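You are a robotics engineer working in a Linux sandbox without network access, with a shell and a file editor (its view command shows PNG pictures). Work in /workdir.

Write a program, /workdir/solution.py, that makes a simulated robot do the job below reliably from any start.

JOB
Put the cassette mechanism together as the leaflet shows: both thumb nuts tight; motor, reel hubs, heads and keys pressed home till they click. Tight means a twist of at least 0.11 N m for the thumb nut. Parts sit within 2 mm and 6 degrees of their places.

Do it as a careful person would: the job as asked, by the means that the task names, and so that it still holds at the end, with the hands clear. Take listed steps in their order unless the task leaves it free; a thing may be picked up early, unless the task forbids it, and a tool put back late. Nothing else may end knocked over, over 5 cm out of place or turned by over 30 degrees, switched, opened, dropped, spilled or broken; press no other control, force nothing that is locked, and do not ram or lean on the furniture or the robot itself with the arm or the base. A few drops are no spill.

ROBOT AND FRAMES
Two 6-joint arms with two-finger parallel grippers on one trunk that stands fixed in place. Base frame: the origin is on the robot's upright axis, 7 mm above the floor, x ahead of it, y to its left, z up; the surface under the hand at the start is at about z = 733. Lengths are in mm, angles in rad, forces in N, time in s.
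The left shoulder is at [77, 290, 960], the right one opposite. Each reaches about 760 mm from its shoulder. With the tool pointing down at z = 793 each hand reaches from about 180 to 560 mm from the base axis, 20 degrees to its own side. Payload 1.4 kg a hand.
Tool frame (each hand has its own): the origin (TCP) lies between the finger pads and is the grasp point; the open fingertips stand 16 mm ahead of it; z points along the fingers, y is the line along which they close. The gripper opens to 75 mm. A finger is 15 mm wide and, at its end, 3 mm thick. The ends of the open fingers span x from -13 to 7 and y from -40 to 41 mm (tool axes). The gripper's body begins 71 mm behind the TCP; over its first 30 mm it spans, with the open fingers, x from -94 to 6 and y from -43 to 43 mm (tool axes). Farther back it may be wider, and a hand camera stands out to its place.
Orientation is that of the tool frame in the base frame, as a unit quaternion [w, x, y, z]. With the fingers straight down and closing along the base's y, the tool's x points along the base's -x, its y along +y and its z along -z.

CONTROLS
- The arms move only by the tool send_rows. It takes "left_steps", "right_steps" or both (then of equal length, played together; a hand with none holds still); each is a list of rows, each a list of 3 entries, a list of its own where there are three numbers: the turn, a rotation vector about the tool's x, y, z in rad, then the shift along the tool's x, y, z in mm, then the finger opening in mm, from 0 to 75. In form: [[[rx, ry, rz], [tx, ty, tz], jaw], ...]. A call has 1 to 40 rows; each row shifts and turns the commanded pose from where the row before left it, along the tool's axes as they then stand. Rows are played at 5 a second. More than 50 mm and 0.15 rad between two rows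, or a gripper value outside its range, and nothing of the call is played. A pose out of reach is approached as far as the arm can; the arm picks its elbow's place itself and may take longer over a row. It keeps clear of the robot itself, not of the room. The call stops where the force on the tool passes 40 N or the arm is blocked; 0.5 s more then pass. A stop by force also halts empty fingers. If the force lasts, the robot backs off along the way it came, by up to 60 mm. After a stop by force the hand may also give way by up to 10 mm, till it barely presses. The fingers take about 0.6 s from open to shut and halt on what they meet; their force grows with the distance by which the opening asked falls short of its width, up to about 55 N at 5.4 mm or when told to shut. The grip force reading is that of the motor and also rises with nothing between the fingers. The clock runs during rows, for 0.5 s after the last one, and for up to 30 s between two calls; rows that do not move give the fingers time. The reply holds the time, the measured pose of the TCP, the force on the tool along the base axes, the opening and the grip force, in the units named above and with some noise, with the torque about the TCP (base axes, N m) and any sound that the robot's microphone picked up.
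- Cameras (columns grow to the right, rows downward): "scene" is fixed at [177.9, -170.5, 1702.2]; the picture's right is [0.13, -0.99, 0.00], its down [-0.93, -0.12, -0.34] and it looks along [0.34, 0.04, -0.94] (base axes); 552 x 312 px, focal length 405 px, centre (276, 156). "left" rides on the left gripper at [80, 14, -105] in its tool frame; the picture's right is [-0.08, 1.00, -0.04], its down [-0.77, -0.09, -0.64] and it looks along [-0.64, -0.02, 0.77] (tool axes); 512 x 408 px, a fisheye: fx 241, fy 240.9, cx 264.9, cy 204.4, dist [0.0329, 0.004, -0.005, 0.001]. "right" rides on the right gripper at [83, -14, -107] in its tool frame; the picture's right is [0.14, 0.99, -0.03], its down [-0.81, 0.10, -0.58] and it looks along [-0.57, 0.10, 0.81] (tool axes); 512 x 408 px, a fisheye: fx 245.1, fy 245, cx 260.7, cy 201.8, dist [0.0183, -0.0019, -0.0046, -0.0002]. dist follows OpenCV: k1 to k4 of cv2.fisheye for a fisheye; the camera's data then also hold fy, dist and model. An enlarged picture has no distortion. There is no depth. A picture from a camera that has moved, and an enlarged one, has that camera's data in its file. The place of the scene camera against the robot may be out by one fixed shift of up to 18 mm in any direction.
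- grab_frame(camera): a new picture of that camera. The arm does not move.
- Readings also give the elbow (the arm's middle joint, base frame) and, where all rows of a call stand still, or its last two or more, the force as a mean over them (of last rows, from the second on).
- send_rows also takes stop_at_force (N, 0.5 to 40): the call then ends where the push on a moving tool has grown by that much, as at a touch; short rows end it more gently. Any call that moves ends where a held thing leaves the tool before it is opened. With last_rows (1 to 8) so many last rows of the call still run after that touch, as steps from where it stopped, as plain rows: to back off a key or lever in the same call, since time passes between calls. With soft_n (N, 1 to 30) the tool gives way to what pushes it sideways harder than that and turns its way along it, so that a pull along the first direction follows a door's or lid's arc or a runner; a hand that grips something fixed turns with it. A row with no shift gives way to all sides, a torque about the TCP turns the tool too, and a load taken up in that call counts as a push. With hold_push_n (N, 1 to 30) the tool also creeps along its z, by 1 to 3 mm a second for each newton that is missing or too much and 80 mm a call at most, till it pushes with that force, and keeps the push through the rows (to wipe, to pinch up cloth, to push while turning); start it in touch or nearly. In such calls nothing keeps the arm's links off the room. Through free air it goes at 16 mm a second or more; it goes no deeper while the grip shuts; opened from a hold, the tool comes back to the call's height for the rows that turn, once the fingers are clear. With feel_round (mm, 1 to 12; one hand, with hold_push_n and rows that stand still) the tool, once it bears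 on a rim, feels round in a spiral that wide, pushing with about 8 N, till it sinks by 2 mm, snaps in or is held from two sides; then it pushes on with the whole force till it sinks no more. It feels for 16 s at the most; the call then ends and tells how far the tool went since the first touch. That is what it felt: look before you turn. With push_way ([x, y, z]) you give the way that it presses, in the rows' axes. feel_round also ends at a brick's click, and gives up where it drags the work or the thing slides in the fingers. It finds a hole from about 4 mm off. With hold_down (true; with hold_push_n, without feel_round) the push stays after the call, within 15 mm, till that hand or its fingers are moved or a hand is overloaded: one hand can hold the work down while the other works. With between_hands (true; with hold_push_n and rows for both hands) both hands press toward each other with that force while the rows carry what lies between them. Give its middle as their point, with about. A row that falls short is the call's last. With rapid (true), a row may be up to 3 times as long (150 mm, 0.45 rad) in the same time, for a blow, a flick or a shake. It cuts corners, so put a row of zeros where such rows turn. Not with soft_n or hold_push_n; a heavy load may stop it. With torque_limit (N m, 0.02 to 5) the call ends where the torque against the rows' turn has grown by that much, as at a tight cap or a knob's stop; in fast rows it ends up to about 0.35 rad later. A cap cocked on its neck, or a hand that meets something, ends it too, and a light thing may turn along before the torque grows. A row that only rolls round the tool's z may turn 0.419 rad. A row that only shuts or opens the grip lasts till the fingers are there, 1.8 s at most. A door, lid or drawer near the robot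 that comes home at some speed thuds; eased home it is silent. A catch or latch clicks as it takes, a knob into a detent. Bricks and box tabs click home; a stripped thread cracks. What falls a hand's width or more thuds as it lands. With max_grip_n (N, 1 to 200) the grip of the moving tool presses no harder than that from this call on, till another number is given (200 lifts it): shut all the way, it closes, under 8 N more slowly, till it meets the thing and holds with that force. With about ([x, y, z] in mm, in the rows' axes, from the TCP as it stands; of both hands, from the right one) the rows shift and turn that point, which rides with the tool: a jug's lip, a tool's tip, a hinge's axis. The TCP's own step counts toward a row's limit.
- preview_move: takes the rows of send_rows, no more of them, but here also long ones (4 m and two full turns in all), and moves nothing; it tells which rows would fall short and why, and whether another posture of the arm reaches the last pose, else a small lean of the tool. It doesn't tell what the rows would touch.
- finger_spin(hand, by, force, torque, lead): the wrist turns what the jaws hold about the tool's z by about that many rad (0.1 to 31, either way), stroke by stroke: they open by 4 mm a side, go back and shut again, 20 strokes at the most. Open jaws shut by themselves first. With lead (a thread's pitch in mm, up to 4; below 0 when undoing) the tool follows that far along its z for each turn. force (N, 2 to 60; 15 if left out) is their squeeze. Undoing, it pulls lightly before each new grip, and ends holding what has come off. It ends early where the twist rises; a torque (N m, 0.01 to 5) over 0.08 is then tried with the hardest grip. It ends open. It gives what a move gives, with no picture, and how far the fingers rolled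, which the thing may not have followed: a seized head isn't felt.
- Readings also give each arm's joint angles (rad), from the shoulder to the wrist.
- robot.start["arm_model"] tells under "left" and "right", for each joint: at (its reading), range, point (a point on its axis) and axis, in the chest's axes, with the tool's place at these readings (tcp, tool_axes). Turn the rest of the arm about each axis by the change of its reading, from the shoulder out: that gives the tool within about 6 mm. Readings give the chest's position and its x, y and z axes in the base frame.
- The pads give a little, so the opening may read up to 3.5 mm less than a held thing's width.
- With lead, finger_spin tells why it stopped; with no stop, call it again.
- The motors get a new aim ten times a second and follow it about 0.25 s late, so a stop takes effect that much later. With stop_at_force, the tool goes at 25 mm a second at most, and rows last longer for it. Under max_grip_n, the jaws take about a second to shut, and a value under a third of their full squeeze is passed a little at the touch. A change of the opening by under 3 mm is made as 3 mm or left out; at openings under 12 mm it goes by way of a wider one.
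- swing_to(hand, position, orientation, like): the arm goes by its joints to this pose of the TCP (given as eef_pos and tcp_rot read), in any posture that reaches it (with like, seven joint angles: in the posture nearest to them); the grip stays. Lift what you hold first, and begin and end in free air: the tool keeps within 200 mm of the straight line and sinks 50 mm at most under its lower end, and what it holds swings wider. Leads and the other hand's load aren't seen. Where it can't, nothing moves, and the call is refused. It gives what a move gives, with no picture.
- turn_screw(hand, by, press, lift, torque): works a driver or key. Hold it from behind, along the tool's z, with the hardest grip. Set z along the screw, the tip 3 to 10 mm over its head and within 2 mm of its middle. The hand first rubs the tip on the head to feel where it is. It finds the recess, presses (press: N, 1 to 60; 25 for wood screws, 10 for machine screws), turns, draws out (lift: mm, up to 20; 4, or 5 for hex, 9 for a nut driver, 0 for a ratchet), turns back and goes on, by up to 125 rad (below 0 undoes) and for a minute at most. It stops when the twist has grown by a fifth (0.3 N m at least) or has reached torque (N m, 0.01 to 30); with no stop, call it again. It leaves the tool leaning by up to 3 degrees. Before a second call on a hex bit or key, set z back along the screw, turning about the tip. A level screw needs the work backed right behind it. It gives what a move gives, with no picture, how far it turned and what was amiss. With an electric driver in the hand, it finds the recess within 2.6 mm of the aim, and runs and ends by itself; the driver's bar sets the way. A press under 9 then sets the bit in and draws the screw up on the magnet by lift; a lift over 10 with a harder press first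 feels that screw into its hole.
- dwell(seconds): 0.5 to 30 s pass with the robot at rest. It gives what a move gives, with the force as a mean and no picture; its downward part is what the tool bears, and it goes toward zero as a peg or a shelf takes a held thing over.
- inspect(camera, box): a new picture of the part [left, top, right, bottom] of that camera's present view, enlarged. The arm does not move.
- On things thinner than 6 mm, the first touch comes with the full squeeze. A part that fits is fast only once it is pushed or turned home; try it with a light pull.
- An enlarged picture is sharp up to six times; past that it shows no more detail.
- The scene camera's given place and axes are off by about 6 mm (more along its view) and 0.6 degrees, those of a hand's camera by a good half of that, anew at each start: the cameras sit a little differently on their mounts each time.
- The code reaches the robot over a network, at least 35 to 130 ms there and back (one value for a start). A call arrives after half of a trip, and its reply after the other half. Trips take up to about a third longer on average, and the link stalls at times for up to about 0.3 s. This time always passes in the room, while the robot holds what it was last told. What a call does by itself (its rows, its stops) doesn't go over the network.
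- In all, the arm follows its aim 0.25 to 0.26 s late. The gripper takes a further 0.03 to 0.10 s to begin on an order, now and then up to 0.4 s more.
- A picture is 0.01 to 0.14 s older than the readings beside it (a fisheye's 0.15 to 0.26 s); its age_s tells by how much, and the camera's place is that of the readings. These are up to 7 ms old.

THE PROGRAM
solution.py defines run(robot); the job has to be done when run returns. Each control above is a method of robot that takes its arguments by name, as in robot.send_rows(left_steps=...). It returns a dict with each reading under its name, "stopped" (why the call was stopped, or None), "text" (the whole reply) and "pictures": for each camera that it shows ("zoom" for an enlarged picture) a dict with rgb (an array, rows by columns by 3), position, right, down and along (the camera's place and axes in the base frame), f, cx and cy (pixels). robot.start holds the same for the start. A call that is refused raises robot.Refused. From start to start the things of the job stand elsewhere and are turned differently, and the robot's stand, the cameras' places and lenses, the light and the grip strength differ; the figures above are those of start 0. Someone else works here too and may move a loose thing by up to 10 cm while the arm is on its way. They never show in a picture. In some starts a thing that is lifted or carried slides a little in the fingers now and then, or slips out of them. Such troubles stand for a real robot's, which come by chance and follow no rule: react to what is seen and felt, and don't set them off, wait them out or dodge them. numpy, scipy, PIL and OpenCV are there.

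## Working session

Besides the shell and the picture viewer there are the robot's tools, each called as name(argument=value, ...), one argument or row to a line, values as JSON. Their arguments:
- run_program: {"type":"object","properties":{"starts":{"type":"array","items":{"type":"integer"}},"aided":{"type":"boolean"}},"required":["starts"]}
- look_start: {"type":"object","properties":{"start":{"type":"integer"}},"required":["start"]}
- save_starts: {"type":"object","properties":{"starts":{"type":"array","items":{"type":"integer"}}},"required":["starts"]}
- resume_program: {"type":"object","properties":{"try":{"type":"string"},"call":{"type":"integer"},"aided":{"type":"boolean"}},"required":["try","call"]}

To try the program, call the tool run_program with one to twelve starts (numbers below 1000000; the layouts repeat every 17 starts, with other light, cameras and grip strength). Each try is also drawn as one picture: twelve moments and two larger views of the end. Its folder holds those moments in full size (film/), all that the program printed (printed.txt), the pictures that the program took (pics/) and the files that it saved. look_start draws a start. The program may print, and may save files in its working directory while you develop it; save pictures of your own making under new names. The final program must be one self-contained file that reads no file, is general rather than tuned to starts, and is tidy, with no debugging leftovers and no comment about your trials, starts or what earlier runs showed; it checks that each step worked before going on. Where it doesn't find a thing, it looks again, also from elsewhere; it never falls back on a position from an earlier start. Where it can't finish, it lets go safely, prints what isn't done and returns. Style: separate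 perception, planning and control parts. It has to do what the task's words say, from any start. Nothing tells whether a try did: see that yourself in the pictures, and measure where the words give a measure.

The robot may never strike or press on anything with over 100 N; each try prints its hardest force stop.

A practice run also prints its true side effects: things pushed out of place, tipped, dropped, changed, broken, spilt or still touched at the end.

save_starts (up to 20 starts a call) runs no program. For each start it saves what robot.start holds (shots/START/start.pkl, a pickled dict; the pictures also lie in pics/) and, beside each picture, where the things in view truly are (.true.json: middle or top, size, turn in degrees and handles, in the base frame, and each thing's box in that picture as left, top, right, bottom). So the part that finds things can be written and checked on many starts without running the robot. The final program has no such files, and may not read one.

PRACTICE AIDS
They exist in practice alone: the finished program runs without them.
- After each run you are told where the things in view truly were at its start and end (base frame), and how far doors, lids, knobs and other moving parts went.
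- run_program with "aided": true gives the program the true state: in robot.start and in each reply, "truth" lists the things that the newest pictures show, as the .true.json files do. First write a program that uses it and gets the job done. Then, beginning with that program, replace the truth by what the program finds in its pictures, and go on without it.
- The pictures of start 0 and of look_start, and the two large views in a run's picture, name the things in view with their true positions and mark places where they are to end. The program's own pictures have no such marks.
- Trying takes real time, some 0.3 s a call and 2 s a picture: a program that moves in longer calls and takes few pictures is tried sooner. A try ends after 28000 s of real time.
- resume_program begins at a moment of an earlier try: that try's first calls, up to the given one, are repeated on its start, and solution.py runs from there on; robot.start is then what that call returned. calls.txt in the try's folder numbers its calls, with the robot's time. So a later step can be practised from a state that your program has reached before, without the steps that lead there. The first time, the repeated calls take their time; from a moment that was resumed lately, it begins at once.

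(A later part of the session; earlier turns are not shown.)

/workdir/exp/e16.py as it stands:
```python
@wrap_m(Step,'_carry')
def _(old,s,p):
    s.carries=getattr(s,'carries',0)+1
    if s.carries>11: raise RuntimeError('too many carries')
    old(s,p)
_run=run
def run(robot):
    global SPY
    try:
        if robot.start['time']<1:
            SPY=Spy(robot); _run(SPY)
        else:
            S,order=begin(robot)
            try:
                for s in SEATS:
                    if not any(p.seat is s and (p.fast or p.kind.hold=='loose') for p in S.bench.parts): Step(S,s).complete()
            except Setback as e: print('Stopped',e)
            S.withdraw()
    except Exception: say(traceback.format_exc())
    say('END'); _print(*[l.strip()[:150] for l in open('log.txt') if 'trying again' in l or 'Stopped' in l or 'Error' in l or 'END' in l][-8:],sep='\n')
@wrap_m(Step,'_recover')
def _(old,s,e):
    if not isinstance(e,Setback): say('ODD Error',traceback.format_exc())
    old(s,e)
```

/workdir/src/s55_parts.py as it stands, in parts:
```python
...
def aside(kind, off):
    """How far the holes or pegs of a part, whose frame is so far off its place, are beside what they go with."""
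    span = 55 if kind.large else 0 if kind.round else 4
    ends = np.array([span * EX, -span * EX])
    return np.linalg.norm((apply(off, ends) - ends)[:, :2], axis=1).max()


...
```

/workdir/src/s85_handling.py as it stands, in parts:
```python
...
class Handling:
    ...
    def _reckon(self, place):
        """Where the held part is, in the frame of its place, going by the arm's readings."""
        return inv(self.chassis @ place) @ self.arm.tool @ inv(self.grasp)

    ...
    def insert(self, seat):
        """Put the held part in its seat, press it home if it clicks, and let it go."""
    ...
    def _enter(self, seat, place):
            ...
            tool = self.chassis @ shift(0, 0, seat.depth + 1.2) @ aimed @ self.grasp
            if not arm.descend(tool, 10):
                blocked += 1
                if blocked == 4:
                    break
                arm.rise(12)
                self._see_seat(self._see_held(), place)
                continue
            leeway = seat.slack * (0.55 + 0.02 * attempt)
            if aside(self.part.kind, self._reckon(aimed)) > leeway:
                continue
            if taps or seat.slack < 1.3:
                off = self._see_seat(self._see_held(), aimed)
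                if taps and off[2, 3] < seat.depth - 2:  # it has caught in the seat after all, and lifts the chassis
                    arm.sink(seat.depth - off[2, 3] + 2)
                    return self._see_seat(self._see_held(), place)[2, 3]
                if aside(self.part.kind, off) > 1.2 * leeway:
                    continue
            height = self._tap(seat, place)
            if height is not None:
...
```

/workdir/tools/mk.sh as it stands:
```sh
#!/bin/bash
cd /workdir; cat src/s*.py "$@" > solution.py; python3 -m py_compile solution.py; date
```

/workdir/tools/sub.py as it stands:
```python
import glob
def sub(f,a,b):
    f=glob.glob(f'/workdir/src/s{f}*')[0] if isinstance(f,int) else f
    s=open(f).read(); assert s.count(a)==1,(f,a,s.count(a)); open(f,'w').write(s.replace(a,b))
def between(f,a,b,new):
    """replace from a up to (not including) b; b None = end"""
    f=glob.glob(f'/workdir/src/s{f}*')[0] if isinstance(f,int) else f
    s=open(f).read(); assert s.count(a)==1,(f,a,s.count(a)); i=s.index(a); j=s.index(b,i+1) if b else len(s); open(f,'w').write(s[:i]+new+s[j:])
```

```bash
cd /workdir && python3 - <<'E'
import sys; sys.path.insert(0,'tools')
from sub import *
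sub(85,'''            leeway = seat.slack * (0.55 + 0.02 * attempt)
            if aside(self.part.kind, self._reckon(aimed)) > leeway:
                continue
''','''            leeway, off = seat.slack * (0.55 + 0.02 * attempt), self._reckon(aimed)
            if aside(self.part.kind, off) > leeway and not (taps and off[2, 3] < seat.depth - 2):
                continue
''')
E
cat src/s60_planning.py
```

```text
# =====================================================================================
# PLANNING: free room, routes and places to look from
# =====================================================================================

# The robot's own plate, and the arms' pedestals on it.
TRUNK = [loft(oblong(240, 860, (50, 0)), 790, 870, "black")] + [
    loft(oblong(120, 120, base[:2]), 870, 1010, "black") for base in ARM_BASE.values()]


def finger_points():
    """Points on the shut fingers in the tool's frame; the last column tells how each moves as they open."""
    points = []
    for z in np.r_[np.arange(16, -12, -3.5), np.arange(-12, -40, -4.5)]:
        back, inner, outer = (np.interp(-z, -FINGER[:, 0], FINGER[:, k]) for k in (1, 2, 3))
        across = np.linspace(back, FINGER_FRONT + 0.5, 5)
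        section = [(x, outer) for x in across] + [(x, inner) for x in (across if z > 15 else across[::4])]
        points += [(x, y, z) for x, y in section]
    points += [(x, y, np.interp(x, (-95, -55), (-52, -38))) for x in np.linspace(-95, -62, 5) for y in (0, 12, 24)]  # their roots
    return np.array([(x, side * y, z, 1, side / 2) for x, y, z in points for side in (1, -1)], np.float32)


def body_points(camera):
    """Points on the gripper's body, the wrist, and the camera with its rod, in the same form."""
    points = [(x, y, z) for x in np.linspace(-94, 6, 6) for y in np.linspace(-43, 43, 5) for z in (-71, -101)
              if x in (-94, 6) or abs(y) == 43]
    points += [(x, y, z) for x, y in circle(38, 6, (-44, 0)) for z in (-135, -170, -205)]
    points += list(apply(camera, list(itertools.product((-12, 12), (-12, 12), (-27, -2)))))
    points += [apply(camera, (0, 0, -15)) + (x, 0, 5) for x in (-25, -45, -65)]
    return np.c_[points, np.ones(len(points)), np.zeros(len(points))].astype(np.float32)


def sight_points(camera):
    """Points on the line from the camera toward the fingertips, in the same form."""
    return np.linspace((0, 0, 12, 1, 0), np.r_[camera[:, 3], 0], 21, dtype=np.float32)[3:]


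def placed(frames, points, openings=0.0):
    """Such points for an array of frames, as x, y and z arrays."""
    columns = np.concatenate([frames[:, :3], frames[:, :3, 1:2] * np.reshape(openings, (-1, 1, 1))], 2)
    return np.swapaxes(columns.astype(np.float32), 0, 1) @ points.T


def fingertip_height(tool, opening):
    return float(placed(tool[None], Room.FINGERS, opening)[2].min())


def plate_room(hand, joints, openings):
    """For each posture, how much nearer the robot would let the fingers come to its own plate; below 0 it refuses."""
    x, y, z = placed(forward(hand, joints), Room.FINGERS[::3], openings)
    return np.linalg.norm(np.maximum([x - 150, np.abs(y) - 420, np.abs(z - 818) - 22], 0), axis=0).min(1) - 17


class Room:
    """Maps of how high things stand, each thing widened by a tight, an easy or a wide margin."""

    CORNER, SIZE = np.array([40, -760]), (960, 1520)
    FINGERS = finger_points()

    def __init__(self, bench, calibration, without=None):
        self.bench, self.calibration = bench, calibration
        self.bodies = {hand: body_points(calibration.mount(hand)) for hand in SIDES}
        self.sights = {hand: sight_points(calibration.mount(hand)) for hand in SIDES}
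        solids = [moved(solid, frame * (model.scale, model.scale, model.scale, 1))
                  for model, frame in bench.things(without) for solid in model.solids]
        self.heights = np.full(self.SIZE, bench.table_top, np.float32)
        self._paint(self.heights, solids + self._leaflet_steps())
        self.tight, self.easy = (cv2.dilate(self.heights, cv2.getStructuringElement(cv2.MORPH_ELLIPSE, (n, n)))
                                 for n in (3, 7))
        with_trunk = self.heights.copy()
        self._paint(with_trunk, TRUNK)
        self.bulk = cv2.morphologyEx(with_trunk, cv2.MORPH_OPEN, np.ones((7, 7), np.uint8))  # what one can't see past
        self.wide = cv2.dilate(with_trunk, np.ones((21, 21), np.uint8))
        self.transit = np.maximum(self.wide, np.float32(bench.board_top + 24))

    def _leaflet_steps(self):
        """The leaning leaflet as a stair that stands a little before it, with its prop behind."""
        frame, (width, height) = self.bench.leaflet.frame, LEAFLET_SIZE * self.bench.leaflet.scale + 16
        strips = [moved(loft(oblong(width, 6, (0, y)), -4, 3, "white"), frame) for y in np.arange(3, height, 6)]
        return strips + [strips[-1]._replace(low=strips[-1].low + 80 * unit(frame[:3, 1] * (1, 1, 0)))]

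    def _paint(self, heights, solids):
        for corners in sorted((np.vstack([s.low, s.high]) for s in solids), key=lambda c: c[:, 2].max()):
            hull = cv2.convexHull(np.round((corners[:, 1::-1] - self.CORNER[::-1]) * 16).astype(np.int32))
            cv2.fillConvexPoly(heights, hull, float(corners[:, 2].max()), shift=4)

    def level(self, heights, x, y):
        rows = np.clip(x - np.float32(self.CORNER[0] - 0.5), 0, self.SIZE[0] - 1).astype(np.int32)
        columns = np.clip(y - np.float32(self.CORNER[1] - 0.5), 0, self.SIZE[1] - 1).astype(np.int32)
        return heights.ravel()[rows * self.SIZE[1] + columns]

    def clearance(self, heights, tools, points, openings=0.0):
        """For each tool frame, the least height of the points over a map."""
        openings, least = np.broadcast_to(openings, len(tools)), [np.zeros(0)]
        for k in range(0, len(tools), 1500):
            x, y, z = placed(tools[k:k + 1500], points, openings[k:k + 1500])
            least.append((z - self.level(heights, x, y)).min(1))
        return np.concatenate(least)

    def roomy(self, tools, openings):
        """Whether the fingers, so wide open, have room to spare there."""
        return self.clearance(self.easy, tools, self.FINGERS, openings) > TIP_CLEARANCE

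    def misgivings(self, hand, tools):
        """A cost for tool frames where the camera's sight is blocked, or like those where something went wrong."""
        sight = self.clearance(self.bulk, tools, self.sights[hand])
        costs = 16.0 * (sight < 4) + 100 * (sight < -15)
        for other, tool, weight in self.bench.mishaps:
            costs += weight * (other == hand) * (np.abs((tools - tool) / (0.3, 0.3, 0.3, 40)).max((1, 2)) < 1)
        return costs

    def pose_costs(self, hand, tools, widths):
        """How awkward it is to come straight down to each tool frame; inf where it can't be done."""
        shape = tools.shape[:-2]
        tools, widths = tools.reshape(-1, 4, 4), np.broadcast_to(widths, shape).ravel()
        costs = np.zeros(len(tools))
        left = np.flatnonzero((tools[:, 2, 2] < -0.5) & (tools[:, 1, 3] * SIDES[hand] > -230))
        left = left[self.clearance(self.tight, tools[left], self.FINGERS[:20], widths[left] + TIGHT_GAP) > TIP_CLEARANCE]
        for rise in (0, 35):
            joints = self.calibration.motor_joints(hand, shift(0, 0, rise) @ tools[left])
            room, near = joint_room(joints), tools[left, 0, 3] < 230
            room[near] *= plate_room(hand, joints[near], widths[left][near] + EASY_GAP) > (-10 if rise else 5)
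            costs[left] += 0.06 / np.maximum(room, 0.02)
            left = left[room > 0.03]
        body = self.clearance(self.wide, tools[left], self.bodies[hand])
        costs[left] += 5 / np.maximum(body, 3)
        left = left[body > 4]
        for gap in (TIGHT_GAP, 0):
            left = left[self.clearance(self.tight, tools[left], self.FINGERS, widths[left] + gap) > TIP_CLEARANCE]
        costs[left] += self.misgivings(hand, tools[left])
        result = np.full(len(tools), np.inf)
        result[left] = costs[left] + 3 * (1 + tools[left, 2, 2]) + 1.5 * ~self.roomy(tools[left], widths[left] + EASY_GAP)
        return result.reshape(shape)

    def passable(self, hand, corners, points, opening):
        """Whether the arm keeps clear on straight joint moves through these postures."""
        joints = np.vstack([np.linspace(a, b, 2 + int(np.abs(b - a).max() / 0.02)) for a, b in zip(corners, corners[1:])])
        tools = self.calibration.tool(hand, Posture(joints, 0.0))
        clear = self.clearance(self.transit, tools, points, opening)
        gone = np.r_[0, np.cumsum(np.linalg.norm(np.diff(tools[:, :2, 3], axis=0), axis=1))]
        needed = np.minimum(np.minimum(clear[0] + 0.7 * gone, clear[-1] + 0.7 * (gone[-1] - gone)) - 3, 14)
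        plate = plate_room(hand, joints, opening)
        return (clear > needed).all() and plate.min() > min(plate[0], plate[-1], 6) - 1

    def route(self, hand, start, goal, opening, load=()):
        """Postures to go through from start to goal; load: the corners of what is held, in the tool's frame."""
        points = np.vstack([self.FINGERS[::3], self.bodies[hand]] + [np.r_[corner, 1, 0] for corner in load])
        ends = forward(hand, np.array([start, goal]))
        inward = unit((ARM_BASE[hand] - ends[:, :3, 3]) * (1, 1, 0))
        for rise, retreat in ((0, 0), (20, 0), (40, 0), (70, 0), (40, 50), (70, 90), (120, 0), (120, 90), (190, 0), (190, 130)):
            raised = ends.copy()
            raised[:, 2, 3] = np.maximum(ends[:, 2, 3], ends[:, 2, 3].min() + rise)
            raised[:, :3, 3] += inward * np.clip(ends[:, :1, 3] - 400, 0, retreat)
            raised[:, 0, 3] += np.clip(225 - ends[:, 0, 3], 0, rise) * (np.abs(ends[:, 1, 3]) < 450)
            vias = list(np.clip(backward(hand, raised), JOINT_LOW + 0.02, JOINT_HIGH - 0.02))
            halfway = (vias[0] + vias[1]) / 2
            for middle in ([], [halfway + (0, -0.1, 0.08, 0, 0, 0)], [halfway + (0, -0.3, 0.3, 0, 0, 0)]):
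                corners = [start, vias[0], *middle, vias[1], goal]
                if joint_room(np.array(corners[1:-1])).min() > 0 and self.passable(hand, corners, points, opening):
                    return corners[1:]
        return None

    def free_spots(self, count):
        """Points spread over the bare board, within easy reach of an arm."""
        bare = (np.abs(self.heights - self.bench.board_top) < 0.5).astype(np.uint8)
        space = cv2.distanceTransform(bare, cv2.DIST_L2, 3)[::8, ::8]
        spots = np.argwhere(space > 26) * 8 + self.CORNER
        reach = np.array([np.linalg.norm(spots - base[:2], axis=1) for base in ARM_BASE.values()])
        worth = np.minimum(space[space > 26], 80) - 0.1 * reach.max(0) - np.maximum(reach.min(0) - 480, 0)
        worth -= np.maximum(260 - spots[:, 0], 0)
        chosen, apart = [], np.full(len(spots), 90.0)
        for _ in range(min(count, len(spots))):
            chosen.append(spots[np.argmax(worth + 1.5 * apart)])
            apart = np.minimum(apart, np.linalg.norm(spots - chosen[-1], axis=1))
        return [np.r_[spot, self.bench.board_top] for spot in chosen]

    def under(self, kind, frame):
        """The height of what lies under a part."""
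        return float(self.level(self.heights, *apply(frame, kind.plain.corners).T[:2]).max())

    def lies_free(self, kind, frame):
        """Whether a part would touch nothing but the board there."""
        low, high = kind.plain.corners.min(0), kind.plain.corners.max(0)
        grid = np.stack(np.meshgrid(*[np.linspace(a, b, 2 + int((b - a) / 14)) for a, b in zip(low, high)]), -1)
        x, y, _ = apply(frame, grid.reshape(-1, 3)).T
        return np.abs(self.level(self.wide, x, y) - self.bench.board_top).max() < 0.5


class Lookouts:
    """A stock of safe postures above the bench, from which to choose where a hand's camera looks from."""

    BEST_SIGHT = unit([0, -0.35, 1])  # in the camera's frame, clear of the fingers
    RIGHTMOST = 620  # from the chassis; farther on the table ends at a wall

    def __init__(self, hand, room):
        draw = np.random.default_rng(1).uniform
        count = 12000
        joints = draw((-1.5, -0.6, 0.7, 0, -0.7, -1.7), (1.5, 1.3, 2.6, 0, 0.7, 1.7), (count, 6))
        joints[:, 3] = np.pi - draw(-0.3, 1.1, count) - joints[:, 1] - joints[:, 2]
        tools = room.calibration.tool(hand, Posture(joints, 0.0))
        height, aside = tools[:, 2, 3] - room.bench.board_top, tools[:, 1, 3] * SIDES[hand]
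        good = np.flatnonzero((joint_room(joints) > 0.1) & (height < 260) & (aside > -120) & (aside < 470)
                              & (tools[:, 0, 3] > 220))
        points = np.vstack([room.FINGERS[::3], room.bodies[hand]])
        good = good[room.clearance(cv2.dilate(room.transit, np.ones((51, 51), np.uint8)), tools[good], points, 75) > 45]
        good = good[placed(inv(room.bench.frame) @ tools[good], points, 75)[0].max(1) < self.RIGHTMOST]
        self.joints, self.cameras = joints[good], tools[good] @ room.calibration.mount(hand)

    def sight(self, points, normal=EZ):
        """For each lookout and point of a surface: its distance, the sine of the view's slope, its angle off the best line."""
        rays = np.reshape(points, (1, -1, 3)) - self.cameras[:, None, :3, 3]
        distance = np.linalg.norm(rays, axis=2)
        along = (rays * (self.cameras[:, None, :3, :3] @ self.BEST_SIGHT)).sum(2) / distance
        return distance, -rays @ normal / distance, np.arccos(np.clip(along, -1, 1))

    def costs(self, point, distance, steepness, normal=EZ):
        """How poorly each lookout shows a point from about that far, and at least that steeply."""
        away, slope, off = (column[:, 0] for column in self.sight(point, normal))
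        return (np.log(away / distance) / 0.25) ** 2 + (off / 0.3) ** 4 + (np.maximum(steepness - slope, 0) / 0.12) ** 2


# =====================================================================================
# PLANNING: how to take a part, and where to
# =====================================================================================

EASY_GAP, TIGHT_GAP = 10.0, 4.5  # how much wider than a part the fingers open
TIP_CLEARANCE = 0.8
REGRASP_COST, AWKWARD = 6.0, 8.0

# grasp: the tool in the part's frame; release: the tool's frame where it lets go, or None for the seat;
# cost: how awkward the part is to take like this; grounded: whether the fingers have to rest on what lies beside it.
Carry = namedtuple("Carry", "hand grasp width opening release cost grounded", defaults=[False])


def finite(costs):
    """The flat indices and the values of the finite costs."""
    where = np.flatnonzero(np.isfinite(costs)).astype(np.int32)
    return where, costs.ravel()[where].astype(np.float32)


class Grasps:
    """The ways to hold a kind of part, by grip and side, by angle round the closing line, and by place on the pads."""

    STEP = 7.5 * DEG

    def __init__(self, kind):
        frames, costs, widths = [], [], []
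        fineness = 2 if kind.model.radius < 14 and not kind.round else 1
        on_pad = np.array([(x, 0, z) for x in np.linspace(-4.5, 3, 3 * fineness + 1) for z in np.linspace(11, 17, 4 * fineness + 1)])
        for grip, side in itertools.product(kind.grips, (1, -1)):
            if kind.round and grip.axis == 1 and side < 0:
                continue
            closing = side * np.eye(3)[grip.axis]
            along = np.array([rot(angle * closing) @ (EX if grip.axis == 2 else -EZ)
                              for angle in np.arange(0, 2 * np.pi - 1e-6, self.STEP)])
            rotations = np.stack([np.cross(closing, along), np.broadcast_to(closing, along.shape), along], -1)
            tools = np.array([[pose(r, grip.middle - r @ place) for place in on_pad] for r in rotations])
            frames.append(tools)
            costs.append(self._costs(grip, tools))
            widths.append(np.full(tools.shape[:2], grip.size[grip.axis]))
        self.frames, self.costs, self.widths = np.array(frames), np.array(costs), np.array(widths)

    @staticmethod
    def _costs(grip, tools):
        """Grasps cost the more, the less of the grip's faces the pads cover."""
        spread = np.array(list(itertools.product(np.linspace(-0.45, 0.45, 10), repeat=2)))
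        face = grip.middle + np.insert(spread, grip.axis, 0, 1) * grip.size
        x, _, z = np.moveaxis((face - tools[..., None, :3, 3]) @ tools[..., :3, :3], -1, 0)
        covered = np.clip(np.minimum(np.minimum(15.5 - z, FINGER_FRONT - x), x + 8.5) / 2, 0, 1).mean(-1)
        extent = np.linalg.norm(np.delete(grip.size, grip.axis)) * covered ** (0.7 if grip.size.min() > 2 else 1)
        costs = np.where(extent > 0.7, 10 / np.maximum(extent, 0.7), np.inf)
        if grip.flange:
            x, y, z = placed(tools.reshape(-1, 4, 4), Room.FINGERS)
            lowest = np.where(np.hypot(x, y) < grip.flange + 1, z, np.inf).min(1).reshape(costs.shape)
            costs[lowest < grip.middle[2] - grip.size[2] / 2 + TIP_CLEARANCE] = np.inf
        return costs


class CarryPlanner:
    """Finds the next carry on a part's cheapest way to its seat, by way of stops on the board where needed."""

    def __init__(self, room, kind, seat_frame):
        self.room, self.kind, self.grasps = room, kind, Grasps(kind)
        self.to_seat = self._holding(seat_frame)[0]
        if kind.hold == "click":  # fingertips that come to bear on the chassis take the push off the part
            self.to_seat += np.isinf(self._holding(shift(0, 0, -3.5) @ seat_frame)[0])

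    def _holding(self, frame):
        """Cost, by hand and grasp, of holding the part there; and as which of its twins."""
        usable = np.isfinite(self.grasps.costs)
        costs = np.full((len(SIDES),) + usable.shape, np.inf, np.float32)
        twins = np.zeros(costs.shape, np.uint8)
        tools = (frame @ self.kind.twins)[:, None] @ self.grasps.frames[usable]
        for h, hand in enumerate(SIDES):
            each = self.room.pose_costs(hand, tools, self.grasps.widths[usable])
            costs[h, usable], twins[h, usable] = each.min(0), each.argmin(0)
        return costs, twins

    def _setting(self, frame):
        """Cost, by hand and grasp, of letting the part go there, if need be askew and so a little higher; and the tool's frames."""
        frame, most = shift(0, 0, 8 * (self.kind.lean > 30)) @ frame, int(self.kind.lean * DEG / Grasps.STEP + 0.01)
        holding, twins = self._holding(frame)
        options = [np.roll(holding, -lean, 2) + np.float32(0.35 * abs(lean) ** 1.4) for lean in range(-most, most + 1)]

        def release(hand, grip, angle, place):
            angle = (angle + np.argmin(options, 0)[hand, grip, angle, place] - most) % holding.shape[2]
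            return frame @ self.kind.twins[twins[hand, grip, angle, place]] @ self.grasps.frames[grip, angle, place]

        return np.min(options, 0), release

    def _by_stops(self):
        """For each hand and grasp, the cost of getting to the seat by way of stops, and the first of these."""
        kind, stops = self.kind, []
        for spot, down in itertools.product(self.room.free_spots(9), kind.stands):
            for yaw in np.arange(0, 360, 360 if kind.round and abs(down[2]) == 1 else 45 if kind.round else 20):
                frame = kind.resting(down, yaw * DEG, spot)
                if self.room.lies_free(kind, frame):
                    stops.append((frame, finite(self._holding(frame)[0] + self.grasps.costs), finite(self._setting(frame)[0])))
        totals, firsts = np.full(self.to_seat.size, np.inf), np.zeros((self.to_seat.size, 4, 4))
        for _ in range(3):
            onward = np.minimum(self.to_seat.ravel(), totals)
            for frame, (taken, taking), (left, leaving) in stops:
                costs = leaving + REGRASP_COST + (taking + onward[taken]).min(initial=np.inf)
                better = costs < totals[left]
                totals[left[better]], firsts[left[better]] = costs[better], frame
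        return totals.reshape(self.to_seat.shape), firsts.reshape(self.to_seat.shape + (4, 4))

    def plan(self, frame):
        """The best carry from where the part lies, or None."""
        taking, twins = self._holding(frame)
        grasps = self.kind.twins[twins] @ self.grasps.frames
        taking = taking + self.grasps.costs
        totals = direct = taking + self.to_seat
        if direct.min() > taking.min() + 1.5 * REGRASP_COST:
            by_stops, stops = self._by_stops()
            totals = np.minimum(direct, taking + by_stops)
        best = np.unravel_index(totals.argmin(), totals.shape)
        if not np.isfinite(totals[best]):
            return None
        width = self.grasps.widths[best[1:]]
        gap = next((gap for gap in (EASY_GAP, 8, 6) if self.room.roomy((frame @ grasps[best])[None], width + gap)[0]), TIGHT_GAP)
        release = None if direct[best] <= totals[best] else self._setting(stops[best])[1](*best)
        return Carry(list(SIDES)[best[0]], grasps[best], width, width + gap, release, taking[best])


def plan_setting_aside(room, hand, kind, frame, grasp, width):
    """The tool's frame where it sets a held part down on the bare board, the same way up as in frame; or None."""
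    middle = apply(frame, kind.model.middle)
    foot = np.r_[middle[:2], kind.foot(frame)]
    frames = [shift(spot - foot) @ turn(degrees * DEG * EZ, middle) @ frame
              for spot in room.free_spots(9) for degrees in range(0, 360, 15)]
    tools = np.reshape([frame @ grasp for frame in frames if room.lies_free(kind, frame)], (-1, 4, 4))
    reach = np.linalg.norm(tools[:, :2, 3] - ARM_BASE[hand][:2], axis=1)
    costs = np.min([room.pose_costs(hand, shift(0, 0, rise) @ tools, width) + rise for rise in (0, 3, 6, 10)], 0)
    costs += 0.03 * np.maximum(reach - 400, 0)
    return tools[costs.argmin()] if np.isfinite(costs.min(initial=np.inf)) else None


class Pinches:
    """Rates grasps of any bearing on a kind of part."""

    POOR = 9.0

    def __init__(self, kind):
        model = kind.plain
        inside = np.random.default_rng(1).uniform(model.corners.min(0), model.corners.max(0), (16000, 3))
        inside = inside[model.contains(inside)]
        buried = np.all([model.contains(inside + 0.3 * way) for way in (EX, EY, EZ, -EX, -EY, -EZ)], 0)
        skin = np.vstack([inside[~buried][:700], model.points[::1 + len(model.points) // 300]])
        self.skin = np.c_[skin, np.tile((1, 0), (len(skin), 1))].astype(np.float32)

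    def rate(self, grasps):
        """For each grasp: how poorly the pads would hold, and the y at which each meets the part."""
        x, y, z = placed(np.linalg.inv(grasps), self.skin)
        depth = np.minimum(np.minimum(FINGER[0, 0] - z, FINGER_FRONT - x), 0.77 * (x - FINGER[0, 1]) + 0.64 * (FINGER[0, 0] - z))
        costs, faces, contacts = 5 * np.maximum(2.5 - depth.max(1), 0), [], []
        for out in (y, -y):
            shrunk, face, widened = (np.where(depth > margin, out, -30).max(1) for margin in (1.3, 0, -1.3))
            weights = np.exp(np.clip(out - face[:, None], -10, 0) / 0.3) * (depth > 0) + 1e-12
            costs += 4 * np.minimum((widened - shrunk) / 2.6, 1)
            faces.append(face)
            contacts.append([(weights * each).sum(1) / weights.sum(1) for each in (x, z)])
        askew = np.linalg.norm(np.subtract(*contacts), axis=0) / np.maximum(faces[0] + faces[1], 1)
        return costs + 8 * np.minimum(askew, 1) + 4 / np.maximum(depth.max(1), 1), faces[0], -faces[1]


class FetchPlanner:
    """Finds a grasp that gets a part out of an awkward place, by improving on random ones."""

    # The tool's yaw, its leans sideways and forward; and the x and z in its frame of the part's middle.
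    LOW, HIGH = np.array([[-np.pi, -0.6, -1.0, -14, 5], [np.pi, 0.6, 1.0, 12, 26]])
    GAP = 8.5
    draw = np.random.default_rng(1)

    def __init__(self, room, part):
        self.room, self.part, self.pinches = room, part, Pinches(part.kind)
        self.heights = np.maximum(room.easy, Room(room.bench, room.calibration).tight)  # with the part itself

    def _rate(self, hand, choices, clearance):
        """For each choice: the cost of its pinch, how far it lacks room, the tool's frame and the width held."""
        room, tools = self.room, np.tile(np.eye(4), (len(choices), 1, 1))
        tools[:, :3, :3] = Rotation.from_euler("ZXY", choices[:, :3]).as_matrix() @ TOOL_DOWN
        tools[:, :3, 3] = self.part.middle - tools[:, :3, 0] * choices[:, 3:4] - tools[:, :3, 2] * choices[:, 4:]
        pinch, one, other = self.pinches.rate(inv(self.part.frame) @ tools)
        widths = np.maximum(one - other, 0)
        tools[:, :3, 3] += tools[:, :3, 1] * (one + other)[:, None] / 2
        joints = np.array([room.calibration.motor_joints(hand, shift(0, 0, rise) @ tools) for rise in (0, 35)])
        lacks = [clearance - room.clearance(self.heights, tools, room.FINGERS, widths + self.GAP),
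                 (4 - room.clearance(room.wide, tools, room.bodies[hand])) / 2, (0.06 - joint_room(joints).min(0)) * 20,
                 (5 - plate_room(hand, joints[0], widths + self.GAP)) / 3]
        pinch += 3 * np.abs(choices[:, 1]) + room.misgivings(hand, tools)
        return pinch, np.log1p(np.maximum(lacks, 0)).sum(0), tools, widths

    def _search(self, hand, grounded, most):
        choices = self.draw.uniform(self.LOW, self.HIGH, (12000, 5))
        choices[::2, 1] = 0
        for spread in np.geomspace(0.08, 0.004, 12):
            pinch, lack, tools, widths = (np.concatenate(column) for column in zip(
                *[self._rate(hand, choices[k:k + 1000], -1 if grounded else 1.2) for k in range(0, len(choices), 1000)]))
            order = np.argsort(pinch + 6 * lack)[:80]
            choices = np.tile(choices[order], (20, 1))
            choices[80:] += spread * (self.HIGH - self.LOW) * self.draw.normal(size=choices[80:].shape)
        best = order[0]
        if pinch[best] > most or lack[best] > 0.7 or tools[best, 1, 3] * SIDES[hand] < -230:
            return None
        return Carry(hand, inv(self.part.frame) @ shift(0, 0, grounded) @ tools[best], widths[best], widths[best] + self.GAP,
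                     None, pinch[best] + 6 * lack[best] + 1.5 * grounded, grounded)

    def plan(self, most):
        """The best carry whose pinch costs no more than that, with its release left open; or None."""
        options = [self._search(hand, grounded, most) for hand in SIDES for grounded in (False, True)]
        return min(filter(None, options), key=lambda carry: carry.cost, default=None)


def plan_carry(room, part, seat, may_fetch):
    """How to take a part next on its way to a seat, or None; room is without the part.
    One that lies awkwardly is first fetched to a better place."""
    bench, proud = room.bench, 2 * ("head" in seat.kind and not part.seat)
    carry = CarryPlanner(room, part.kind, bench.frame @ shift(seat.place + proud * EZ)).plan(part.frame)
    if not part.seat and (carry is None or may_fetch and carry.cost > AWKWARD):
        fetch = FetchPlanner(room, part).plan(Pinches.POOR + 6 * (carry is None))
        release = fetch and plan_setting_aside(room, fetch.hand, part.kind, part.frame, fetch.grasp, fetch.width)
        if release is not None:
            return fetch._replace(release=release)
    return carry


def plan_turning(room, kind, frame):
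    """The hand and grasp that turn a nut on its post the farthest at a stroke: the carry that
    starts a stroke, and the stroke's angle; the carry is None if it can't be turned."""
    grasps, count, options = Grasps(kind), len(kind.twins), []
    usable = grasps.costs[0] < 3.5
    frames, width = grasps.frames[0][usable], grasps.widths[0, 0, 0]
    for hand in SIDES:
        costs = room.pose_costs(hand, (frame @ kind.twins)[:, None] @ frames, width + EASY_GAP - TIGHT_GAP)
        worst = costs
        for steps in range(1, count // 2):
            worst = np.maximum(worst, np.roll(costs, steps, 0))
            totals = worst + grasps.costs[0][usable] + 2 * count / steps
            twin, grasp = np.unravel_index(totals.argmin(), totals.shape)
            carry = Carry(hand, kind.twins[twin] @ frames[grasp], width, width + EASY_GAP, None, totals.min())
            options.append((carry, 2 * np.pi * steps / count))
    best = min(options, key=lambda option: option[0].cost)
    return best if np.isfinite(best[0].cost) else (None, 0)
```

```bash
cd /workdir && tools/mk.sh exp/dbg.py exp/e16.py
```

```text
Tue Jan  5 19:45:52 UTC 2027
```

run_program(
  starts=[182,183,186,179,187,224],
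  aided=true,
)

```text
start 182: the program ran to its end; ended at 1807 s after 929 calls; force stops 0; side effects: none; picture: runs/049_start182/film.png
truly, at the start (base frame, mm): flywheel middle [263.0, -13.0, 758.0], turned 39.0 degrees; idler gear middle [280.0, -84.0, 758.0], turned -42.0 degrees; cam gear middle [524.0, 163.0, 758.0], turned -130.0 degrees; reel gear middle [522.0, 102.0, 758.0], turned -143.0 degrees; reel gear middle [438.0, 227.0, 749.0], turned -44.0 degrees; deck plate middle [324.0, 87.0, 765.0], turned 85.0 degrees; pinch roller middle [533.0, -239.0, 748.0], turned -125.0 degrees; drive motor middle [261.0, -208.0, 765.0], turned 81.0 degrees; thumb nut middle [489.0, -3.0, 757.0], turned 175.0 degrees; reel hub middle [460.0, -320.0, 758.0], turned -19.0 degrees; thumb nut middle [473.0, -508.0, 749.0], turned 65.0 degrees; play head middle [253.0, -493.0, 749.0], turned -167.0 degrees; erase head middle [290.0, -489.0, 748.0], turned -168.0 degrees; record key cap middle [308.0, -161.0, 758.0], turned 66.0 degrees; wind key cap middle [499.0, -322.0, 758.0], turned 161.0 degrees; play key cap middle [285.0, -277.0, 758.0], turned 156.0 degrees
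truly, at the end (base frame, mm): flywheel middle [405.0, -195.0, 765.0], turned -89.0 degrees; idler gear middle [427.0, -167.0, 765.0], turned -151.0 degrees; cam gear middle [419.0, -82.0, 765.0], turned 3.0 degrees; reel gear middle [442.0, -104.0, 765.0], turned -152.0 degrees; reel gear middle [438.0, -143.0, 765.0], turned 72.0 degrees; deck plate middle [435.0, -120.0, 777.0], turned -94.0 degrees; pinch roller middle [389.0, -147.0, 771.0], turned -132.0 degrees; drive motor middle [451.0, -209.0, 772.0], turned -29.0 degrees; thumb nut middle [451.0, -72.0, 779.0], turned 136.0 degrees; reel hub middle [441.0, -104.0, 781.0], turned 7.0 degrees; thumb nut middle [450.0, -170.0, 779.0], turned 84.0 degrees; reel hub middle [438.0, -143.0, 781.0], turned 4.0 degrees; play head middle [392.0, -119.0, 770.0], turned -98.0 degrees; erase head middle [394.0, -92.0, 770.0], turned -97.0 degrees; record key cap middle [364.0, -74.0, 768.0], turned 85.0 degrees; wind key cap middle [362.0, -100.0, 768.0], turned -95.0 degrees
#929 t=1807 cpu=276 END

start 183: the program ran to its end; ended at 1922 s after 901 calls; force stops 0; side effects: none; picture: runs/049_start183/film.png
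truly, at the start (base frame, mm): flywheel middle [529.0, 85.0, 748.0], turned -7.0 degrees; idler gear middle [345.0, -406.0, 748.0], turned 94.0 degrees; cam gear middle [504.0, 223.0, 748.0], turned 68.0 degrees; reel gear middle [387.0, 239.0, 748.0], turned -17.0 degrees; reel gear middle [541.0, -79.0, 748.0], turned -174.0 degrees; deck plate middle [351.0, 140.0, 755.0], turned 81.0 degrees; pinch roller middle [201.0, -356.0, 738.0], turned -60.0 degrees; drive motor middle [448.0, -246.0, 755.0], turned 70.0 degrees; thumb nut middle [430.0, -310.0, 747.0], turned 14.0 degrees; reel hub middle [399.0, -356.0, 748.0], turned -19.0 degrees; thumb nut middle [401.0, -461.0, 739.0], turned -180.0 degrees; reel hub middle [498.0, 134.0, 748.0], turned 99.0 degrees; play head middle [296.0, -357.0, 747.0], turned -2.0 degrees; erase head middle [517.0, -406.0, 738.0], turned 40.0 degrees; record key cap middle [263.0, 1.0, 744.0], turned -10.0 degrees; play key cap middle [447.0, -461.0, 739.0], turned -5.0 degrees
truly, at the end (base frame, mm): flywheel middle [416.0, -150.0, 755.0], turned -31.0 degrees; idler gear middle [439.0, -123.0, 755.0], turned 87.0 degrees; cam gear middle [437.0, -37.0, 755.0], turned 39.0 degrees; reel gear middle [452.0, -99.0, 755.0], turned 16.0 degrees; reel gear middle [458.0, -60.0, 755.0], turned -158.0 degrees; deck plate middle [451.0, -77.0, 767.0], turned -98.0 degrees; pinch roller middle [403.0, -100.0, 762.0], turned 79.0 degrees; drive motor middle [461.0, -168.0, 763.0], turned 106.0 degrees; thumb nut middle [470.0, -29.0, 769.0], turned 34.0 degrees; reel hub middle [452.0, -99.0, 771.0], turned 172.0 degrees; thumb nut middle [463.0, -128.0, 769.0], turned -137.0 degrees; reel hub middle [458.0, -60.0, 771.0],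 turned 82.0 degrees; play head middle [407.0, -72.0, 760.0], turned -98.0 degrees; erase head middle [411.0, -45.0, 760.0], turned -100.0 degrees; record key cap middle [382.0, -25.0, 758.0], turned 82.0 degrees; play key cap middle [378.0, -51.0, 758.0], turned -98.0 degrees
#901 t=1922 cpu=385 END

start 186: the program ran to its end; ended at 2256 s after 983 calls; force stops 0; side effects: none; picture: runs/049_start186/film.png
truly, at the start (base frame, mm): flywheel middle [442.0, -128.0, 746.0], turned -107.0 degrees; idler gear middle [564.0, 146.0, 746.0], turned 164.0 degrees; cam gear middle [394.0, 74.0, 746.0], turned 105.0 degrees; reel gear middle [324.0, 31.0, 746.0], turned -131.0 degrees; reel gear middle [422.0, 365.0, 746.0], turned 60.0 degrees; deck plate middle [310.0, 129.0, 754.0], turned 128.0 degrees; drive motor middle [438.0, -20.0, 754.0], turned -104.0 degrees; thumb nut middle [649.0, -303.0, 745.0], turned -98.0 degrees; reel hub middle [678.0, -5.0, 747.0], turned -179.0 degrees; thumb nut middle [644.0, -372.0, 736.0], turned -19.0 degrees; reel hub middle [557.0, -261.0, 747.0], turned 135.0 degrees; play head middle [333.0, 181.0, 745.0], turned 98.0 degrees; erase head middle [638.0, -145.0, 744.0], turned 170.0 degrees; record key cap middle [726.0, -203.0, 746.0], turned 178.0 degrees; play key cap middle [747.0, -79.0, 746.0], turned 26.0 degrees; wind key cap middle [496.0, -157.0, 746.0], turned 108.0 degrees
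truly, at the end (base frame, mm): flywheel middle [578.0, -27.0, 754.0], turned -141.0 degrees; idler gear middle [574.0, 10.0, 754.0], turned 161.0 degrees; cam gear middle [506.0, 69.0, 754.0], turned 151.0 degrees; reel gear middle [565.0, 37.0, 754.0], turned -123.0 degrees; reel gear middle [539.0, 69.0, 754.0], turned -150.0 degrees; deck plate middle [547.0, 52.0, 766.0], turned -52.0 degrees; pinch roller middle [696.0, 37.0, 736.0], turned 19.0 degrees; drive motor middle [624.0, -6.0, 762.0], turned -96.0 degrees; thumb nut middle [524.0, 101.0, 769.0], turned 125.0 degrees; reel hub middle [565.0, 36.0, 771.0], turned 163.0 degrees; thumb nut middle [595.0, 24.0, 769.0], turned -136.0 degrees; reel hub middle [539.0, 69.0, 771.0], turned 156.0 degrees; play head middle [512.0, 21.0, 758.0], turned -51.0 degrees; erase head middle [494.0, 44.0, 758.0], turned -50.0 degrees; record key cap middle [726.0, -203.0, 746.0], turned 178.0 degrees; play key cap middle [748.0, -79.0, 746.0], turned 26.0 degrees
pinch roller: the pinch roller isn't where it was; trying again
pinch roller: the pinch roller can't be reached; trying again
pinch roller: the pinch roller isn't where it was; trying again
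pinch roller: the pinch roller can't be reached; trying again
pinch roller: the pinch roller isn't where it was; trying again
if s.carries>11: raise RuntimeError('too many carries')
RuntimeError: too many carries
#983 t=2256 cpu=569 END

start 179: the program ran to its end; ended at 1682 s after 871 calls; force stops 0; side effects: none; picture: runs/049_start179/film.png
truly, at the start (base frame, mm): flywheel middle [365.0, 261.0, 748.0], turned 91.0 degrees; idler gear middle [308.0, -5.0, 748.0], turned -72.0 degrees; cam gear middle [461.0, 278.0, 748.0], turned 144.0 degrees; reel gear middle [174.0, 424.0, 740.0], turned -119.0 degrees; reel gear middle [322.0, 338.0, 748.0], turned -39.0 degrees; deck plate middle [260.0, 298.0, 756.0], turned -83.0 degrees; pinch roller middle [569.0, -256.0, 739.0], turned -100.0 degrees; drive motor middle [184.0, 320.0, 747.0], turned -66.0 degrees; thumb nut middle [305.0, 28.0, 748.0], turned -112.0 degrees; reel hub middle [297.0, -192.0, 749.0], turned 139.0 degrees; thumb nut middle [424.0, 265.0, 748.0], turned -4.0 degrees; reel hub middle [326.0, -228.0, 749.0], turned -107.0 degrees; play head middle [288.0, -84.0, 748.0], turned -65.0 degrees; erase head middle [348.0, -282.0, 738.0], turned 146.0 degrees; record key cap middle [235.0, -67.0, 745.0], turned 19.0 degrees; play key cap middle [276.0, 172.0, 749.0], turned 87.0 degrees
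truly, at the end (base frame, mm): flywheel middle [399.0, 35.0, 756.0], turned 128.0 degrees; idler gear middle [415.0, 67.0, 756.0], turned -29.0 degrees; cam gear middle [389.0, 150.0, 756.0], turned 148.0 degrees; reel gear middle [417.0, 133.0, 756.0], turned -142.0 degrees; deck plate middle [413.0, 115.0, 768.0], turned -83.0 degrees; pinch roller middle [373.0, 79.0, 762.0], turned -167.0 degrees; drive motor middle [448.0, 29.0, 763.0], turned 167.0 degrees; thumb nut middle [420.0, 167.0, 770.0], turned 30.0 degrees; reel hub middle [417.0, 133.0, 772.0], turned -158.0 degrees; thumb nut middle [439.0, 68.0, 770.0], turned 71.0 degrees; reel hub middle [421.0, 93.0, 772.0], turned 96.0 degrees; play head middle [370.0, 107.0, 761.0], turned -86.0 degrees; erase head middle [367.0, 136.0, 760.0], turned -87.0 degrees; record key cap middle [333.0, 147.0, 759.0], turned 96.0 degrees; play key cap middle [336.0, 121.0, 759.0], turned -83.0 degrees; wind key cap middle [339.0, 94.0, 759.0], turned -84.0 degrees
thumb nut: the thumb nut isn't where it was; trying again
#871 t=1682 cpu=278 END

start 187: the program ran to its end; ended at 2126 s after 1017 calls; force stops 0; side effects: none; picture: runs/049_start187/film.png
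truly, at the start (base frame, mm): flywheel middle [533.0, 22.0, 748.0], turned -99.0 degrees; idler gear middle [393.0, -320.0, 748.0], turned -163.0 degrees; cam gear middle [615.0, 214.0, 748.0], turned -29.0 degrees; reel gear middle [399.0, 223.0, 748.0], turned -168.0 degrees; reel gear middle [608.0, 130.0, 748.0], turned -8.0 degrees; deck plate middle [415.0, 109.0, 755.0], turned 91.0 degrees; pinch roller middle [493.0, -437.0, 747.0], turned -122.0 degrees; drive motor middle [344.0, 61.0, 750.0], turned -54.0 degrees; thumb nut middle [428.0, -25.0, 747.0], turned 99.0 degrees; reel hub middle [659.0, -117.0, 739.0], turned -130.0 degrees; thumb nut middle [398.0, -389.0, 747.0], turned 2.0 degrees; reel hub middle [473.0, -471.0, 740.0], turned -107.0 degrees; play head middle [624.0, -77.0, 747.0], turned -178.0 degrees; erase head middle [588.0, -223.0, 746.0], turned -142.0 degrees; record key cap middle [387.0, -249.0, 748.0], turned 7.0 degrees; wind key cap middle [502.0, -300.0, 748.0], turned -79.0 degrees
truly, at the end (base frame, mm): flywheel middle [527.0, -165.0, 757.0], turned -97.0 degrees; idler gear middle [545.0, -134.0, 757.0], turned -157.0 degrees; cam gear middle [526.0, -51.0, 758.0], turned -38.0 degrees; reel gear middle [553.0, -109.0, 757.0], turned 171.0 degrees; reel gear middle [551.0, -69.0, 758.0], turned -8.0 degrees; deck plate middle [548.0, -86.0, 769.0], turned -88.0 degrees; pinch roller middle [505.0, -119.0, 765.0], turned -106.0 degrees; drive motor middle [574.0, -174.0, 763.0], turned -123.0 degrees; thumb nut middle [558.0, -37.0, 772.0], turned 61.0 degrees; reel hub middle [553.0, -109.0, 773.0], turned -89.0 degrees; thumb nut middle [569.0, -135.0, 771.0], turned -16.0 degrees; reel hub middle [552.0,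 -69.0, 774.0], turned -89.0 degrees; play head middle [504.0, -91.0, 764.0], turned -87.0 degrees; erase head middle [502.0, -63.0, 763.0], turned -91.0 degrees; record key cap middle [470.0, -50.0, 763.0], turned 92.0 degrees; wind key cap middle [471.0, -76.0, 763.0], turned -87.0 degrees
reel hub: the reel hub isn't where it was; trying again
play head: the play head isn't where it was; trying again
play head: the play head isn't where it was; trying again
play head: the play head didn't find its seat; trying again
#1017 t=2126 cpu=525 END

start 224: the program ran to its end; ended at 2290 s after 1156 calls; force stops 0; side effects: none; picture: runs/049_start224/film.png
truly, at the start (base frame, mm): flywheel middle [426.0, 77.0, 745.0], turned -76.0 degrees; idler gear middle [326.0, 203.0, 741.0], turned 140.0 degrees; cam gear middle [438.0, 200.0, 737.0], turned -157.0 degrees; reel gear middle [408.0, 22.0, 745.0], turned -90.0 degrees; reel gear middle [527.0, 110.0, 745.0], turned -93.0 degrees; deck plate middle [311.0, 86.0, 753.0], turned 73.0 degrees; pinch roller middle [178.0, -142.0, 737.0], turned -94.0 degrees; drive motor middle [267.0, -122.0, 753.0], turned -158.0 degrees; thumb nut middle [356.0, -36.0, 745.0], turned -104.0 degrees; reel hub middle [234.0, -499.0, 738.0], turned 31.0 degrees; thumb nut middle [281.0, -513.0, 736.0], turned 161.0 degrees; play head middle [214.0, -190.0, 745.0], turned 167.0 degrees; erase head middle [197.0, -488.0, 735.0], turned -35.0 degrees; record key cap middle [207.0, -408.0, 746.0], turned 115.0 degrees; wind key cap middle [401.0, -306.0, 746.0], turned -49.0 degrees; play key cap middle [403.0, -373.0, 746.0], turned -145.0 degrees
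truly, at the end (base frame, mm): flywheel middle [348.0, -213.0, 753.0], turned -34.0 degrees; idler gear middle [373.0, -189.0, 753.0], turned -72.0 degrees; cam gear middle [377.0, -103.0, 753.0], turned -160.0 degrees; reel gear middle [397.0, -128.0, 753.0], turned -80.0 degrees; reel gear middle [388.0, -166.0, 753.0], turned -107.0 degrees; deck plate middle [388.0, -143.0, 764.0], turned -103.0 degrees; pinch roller middle [339.0, -163.0, 759.0], turned 116.0 degrees; drive motor middle [391.0, -234.0, 760.0], turned 79.0 degrees; thumb nut middle [411.0, -98.0, 767.0], turned -173.0 degrees; reel hub middle [397.0, -128.0, 769.0], turned 157.0 degrees; thumb nut middle [396.0, -195.0, 767.0], turned 122.0 degrees; reel hub middle [388.0, -166.0, 769.0], turned -23.0 degrees; play head middle [345.0, -136.0, 758.0], turned -107.0 degrees; erase head middle [352.0, -109.0, 757.0], turned -104.0 degrees; record key cap middle [324.0, -87.0, 756.0], turned -103.0 degrees; wind key cap middle [318.0, -112.0, 756.0], turned -103.0 degrees
motor: the motor isn't where it was; trying again
#1156 t=2290 cpu=532 END
```

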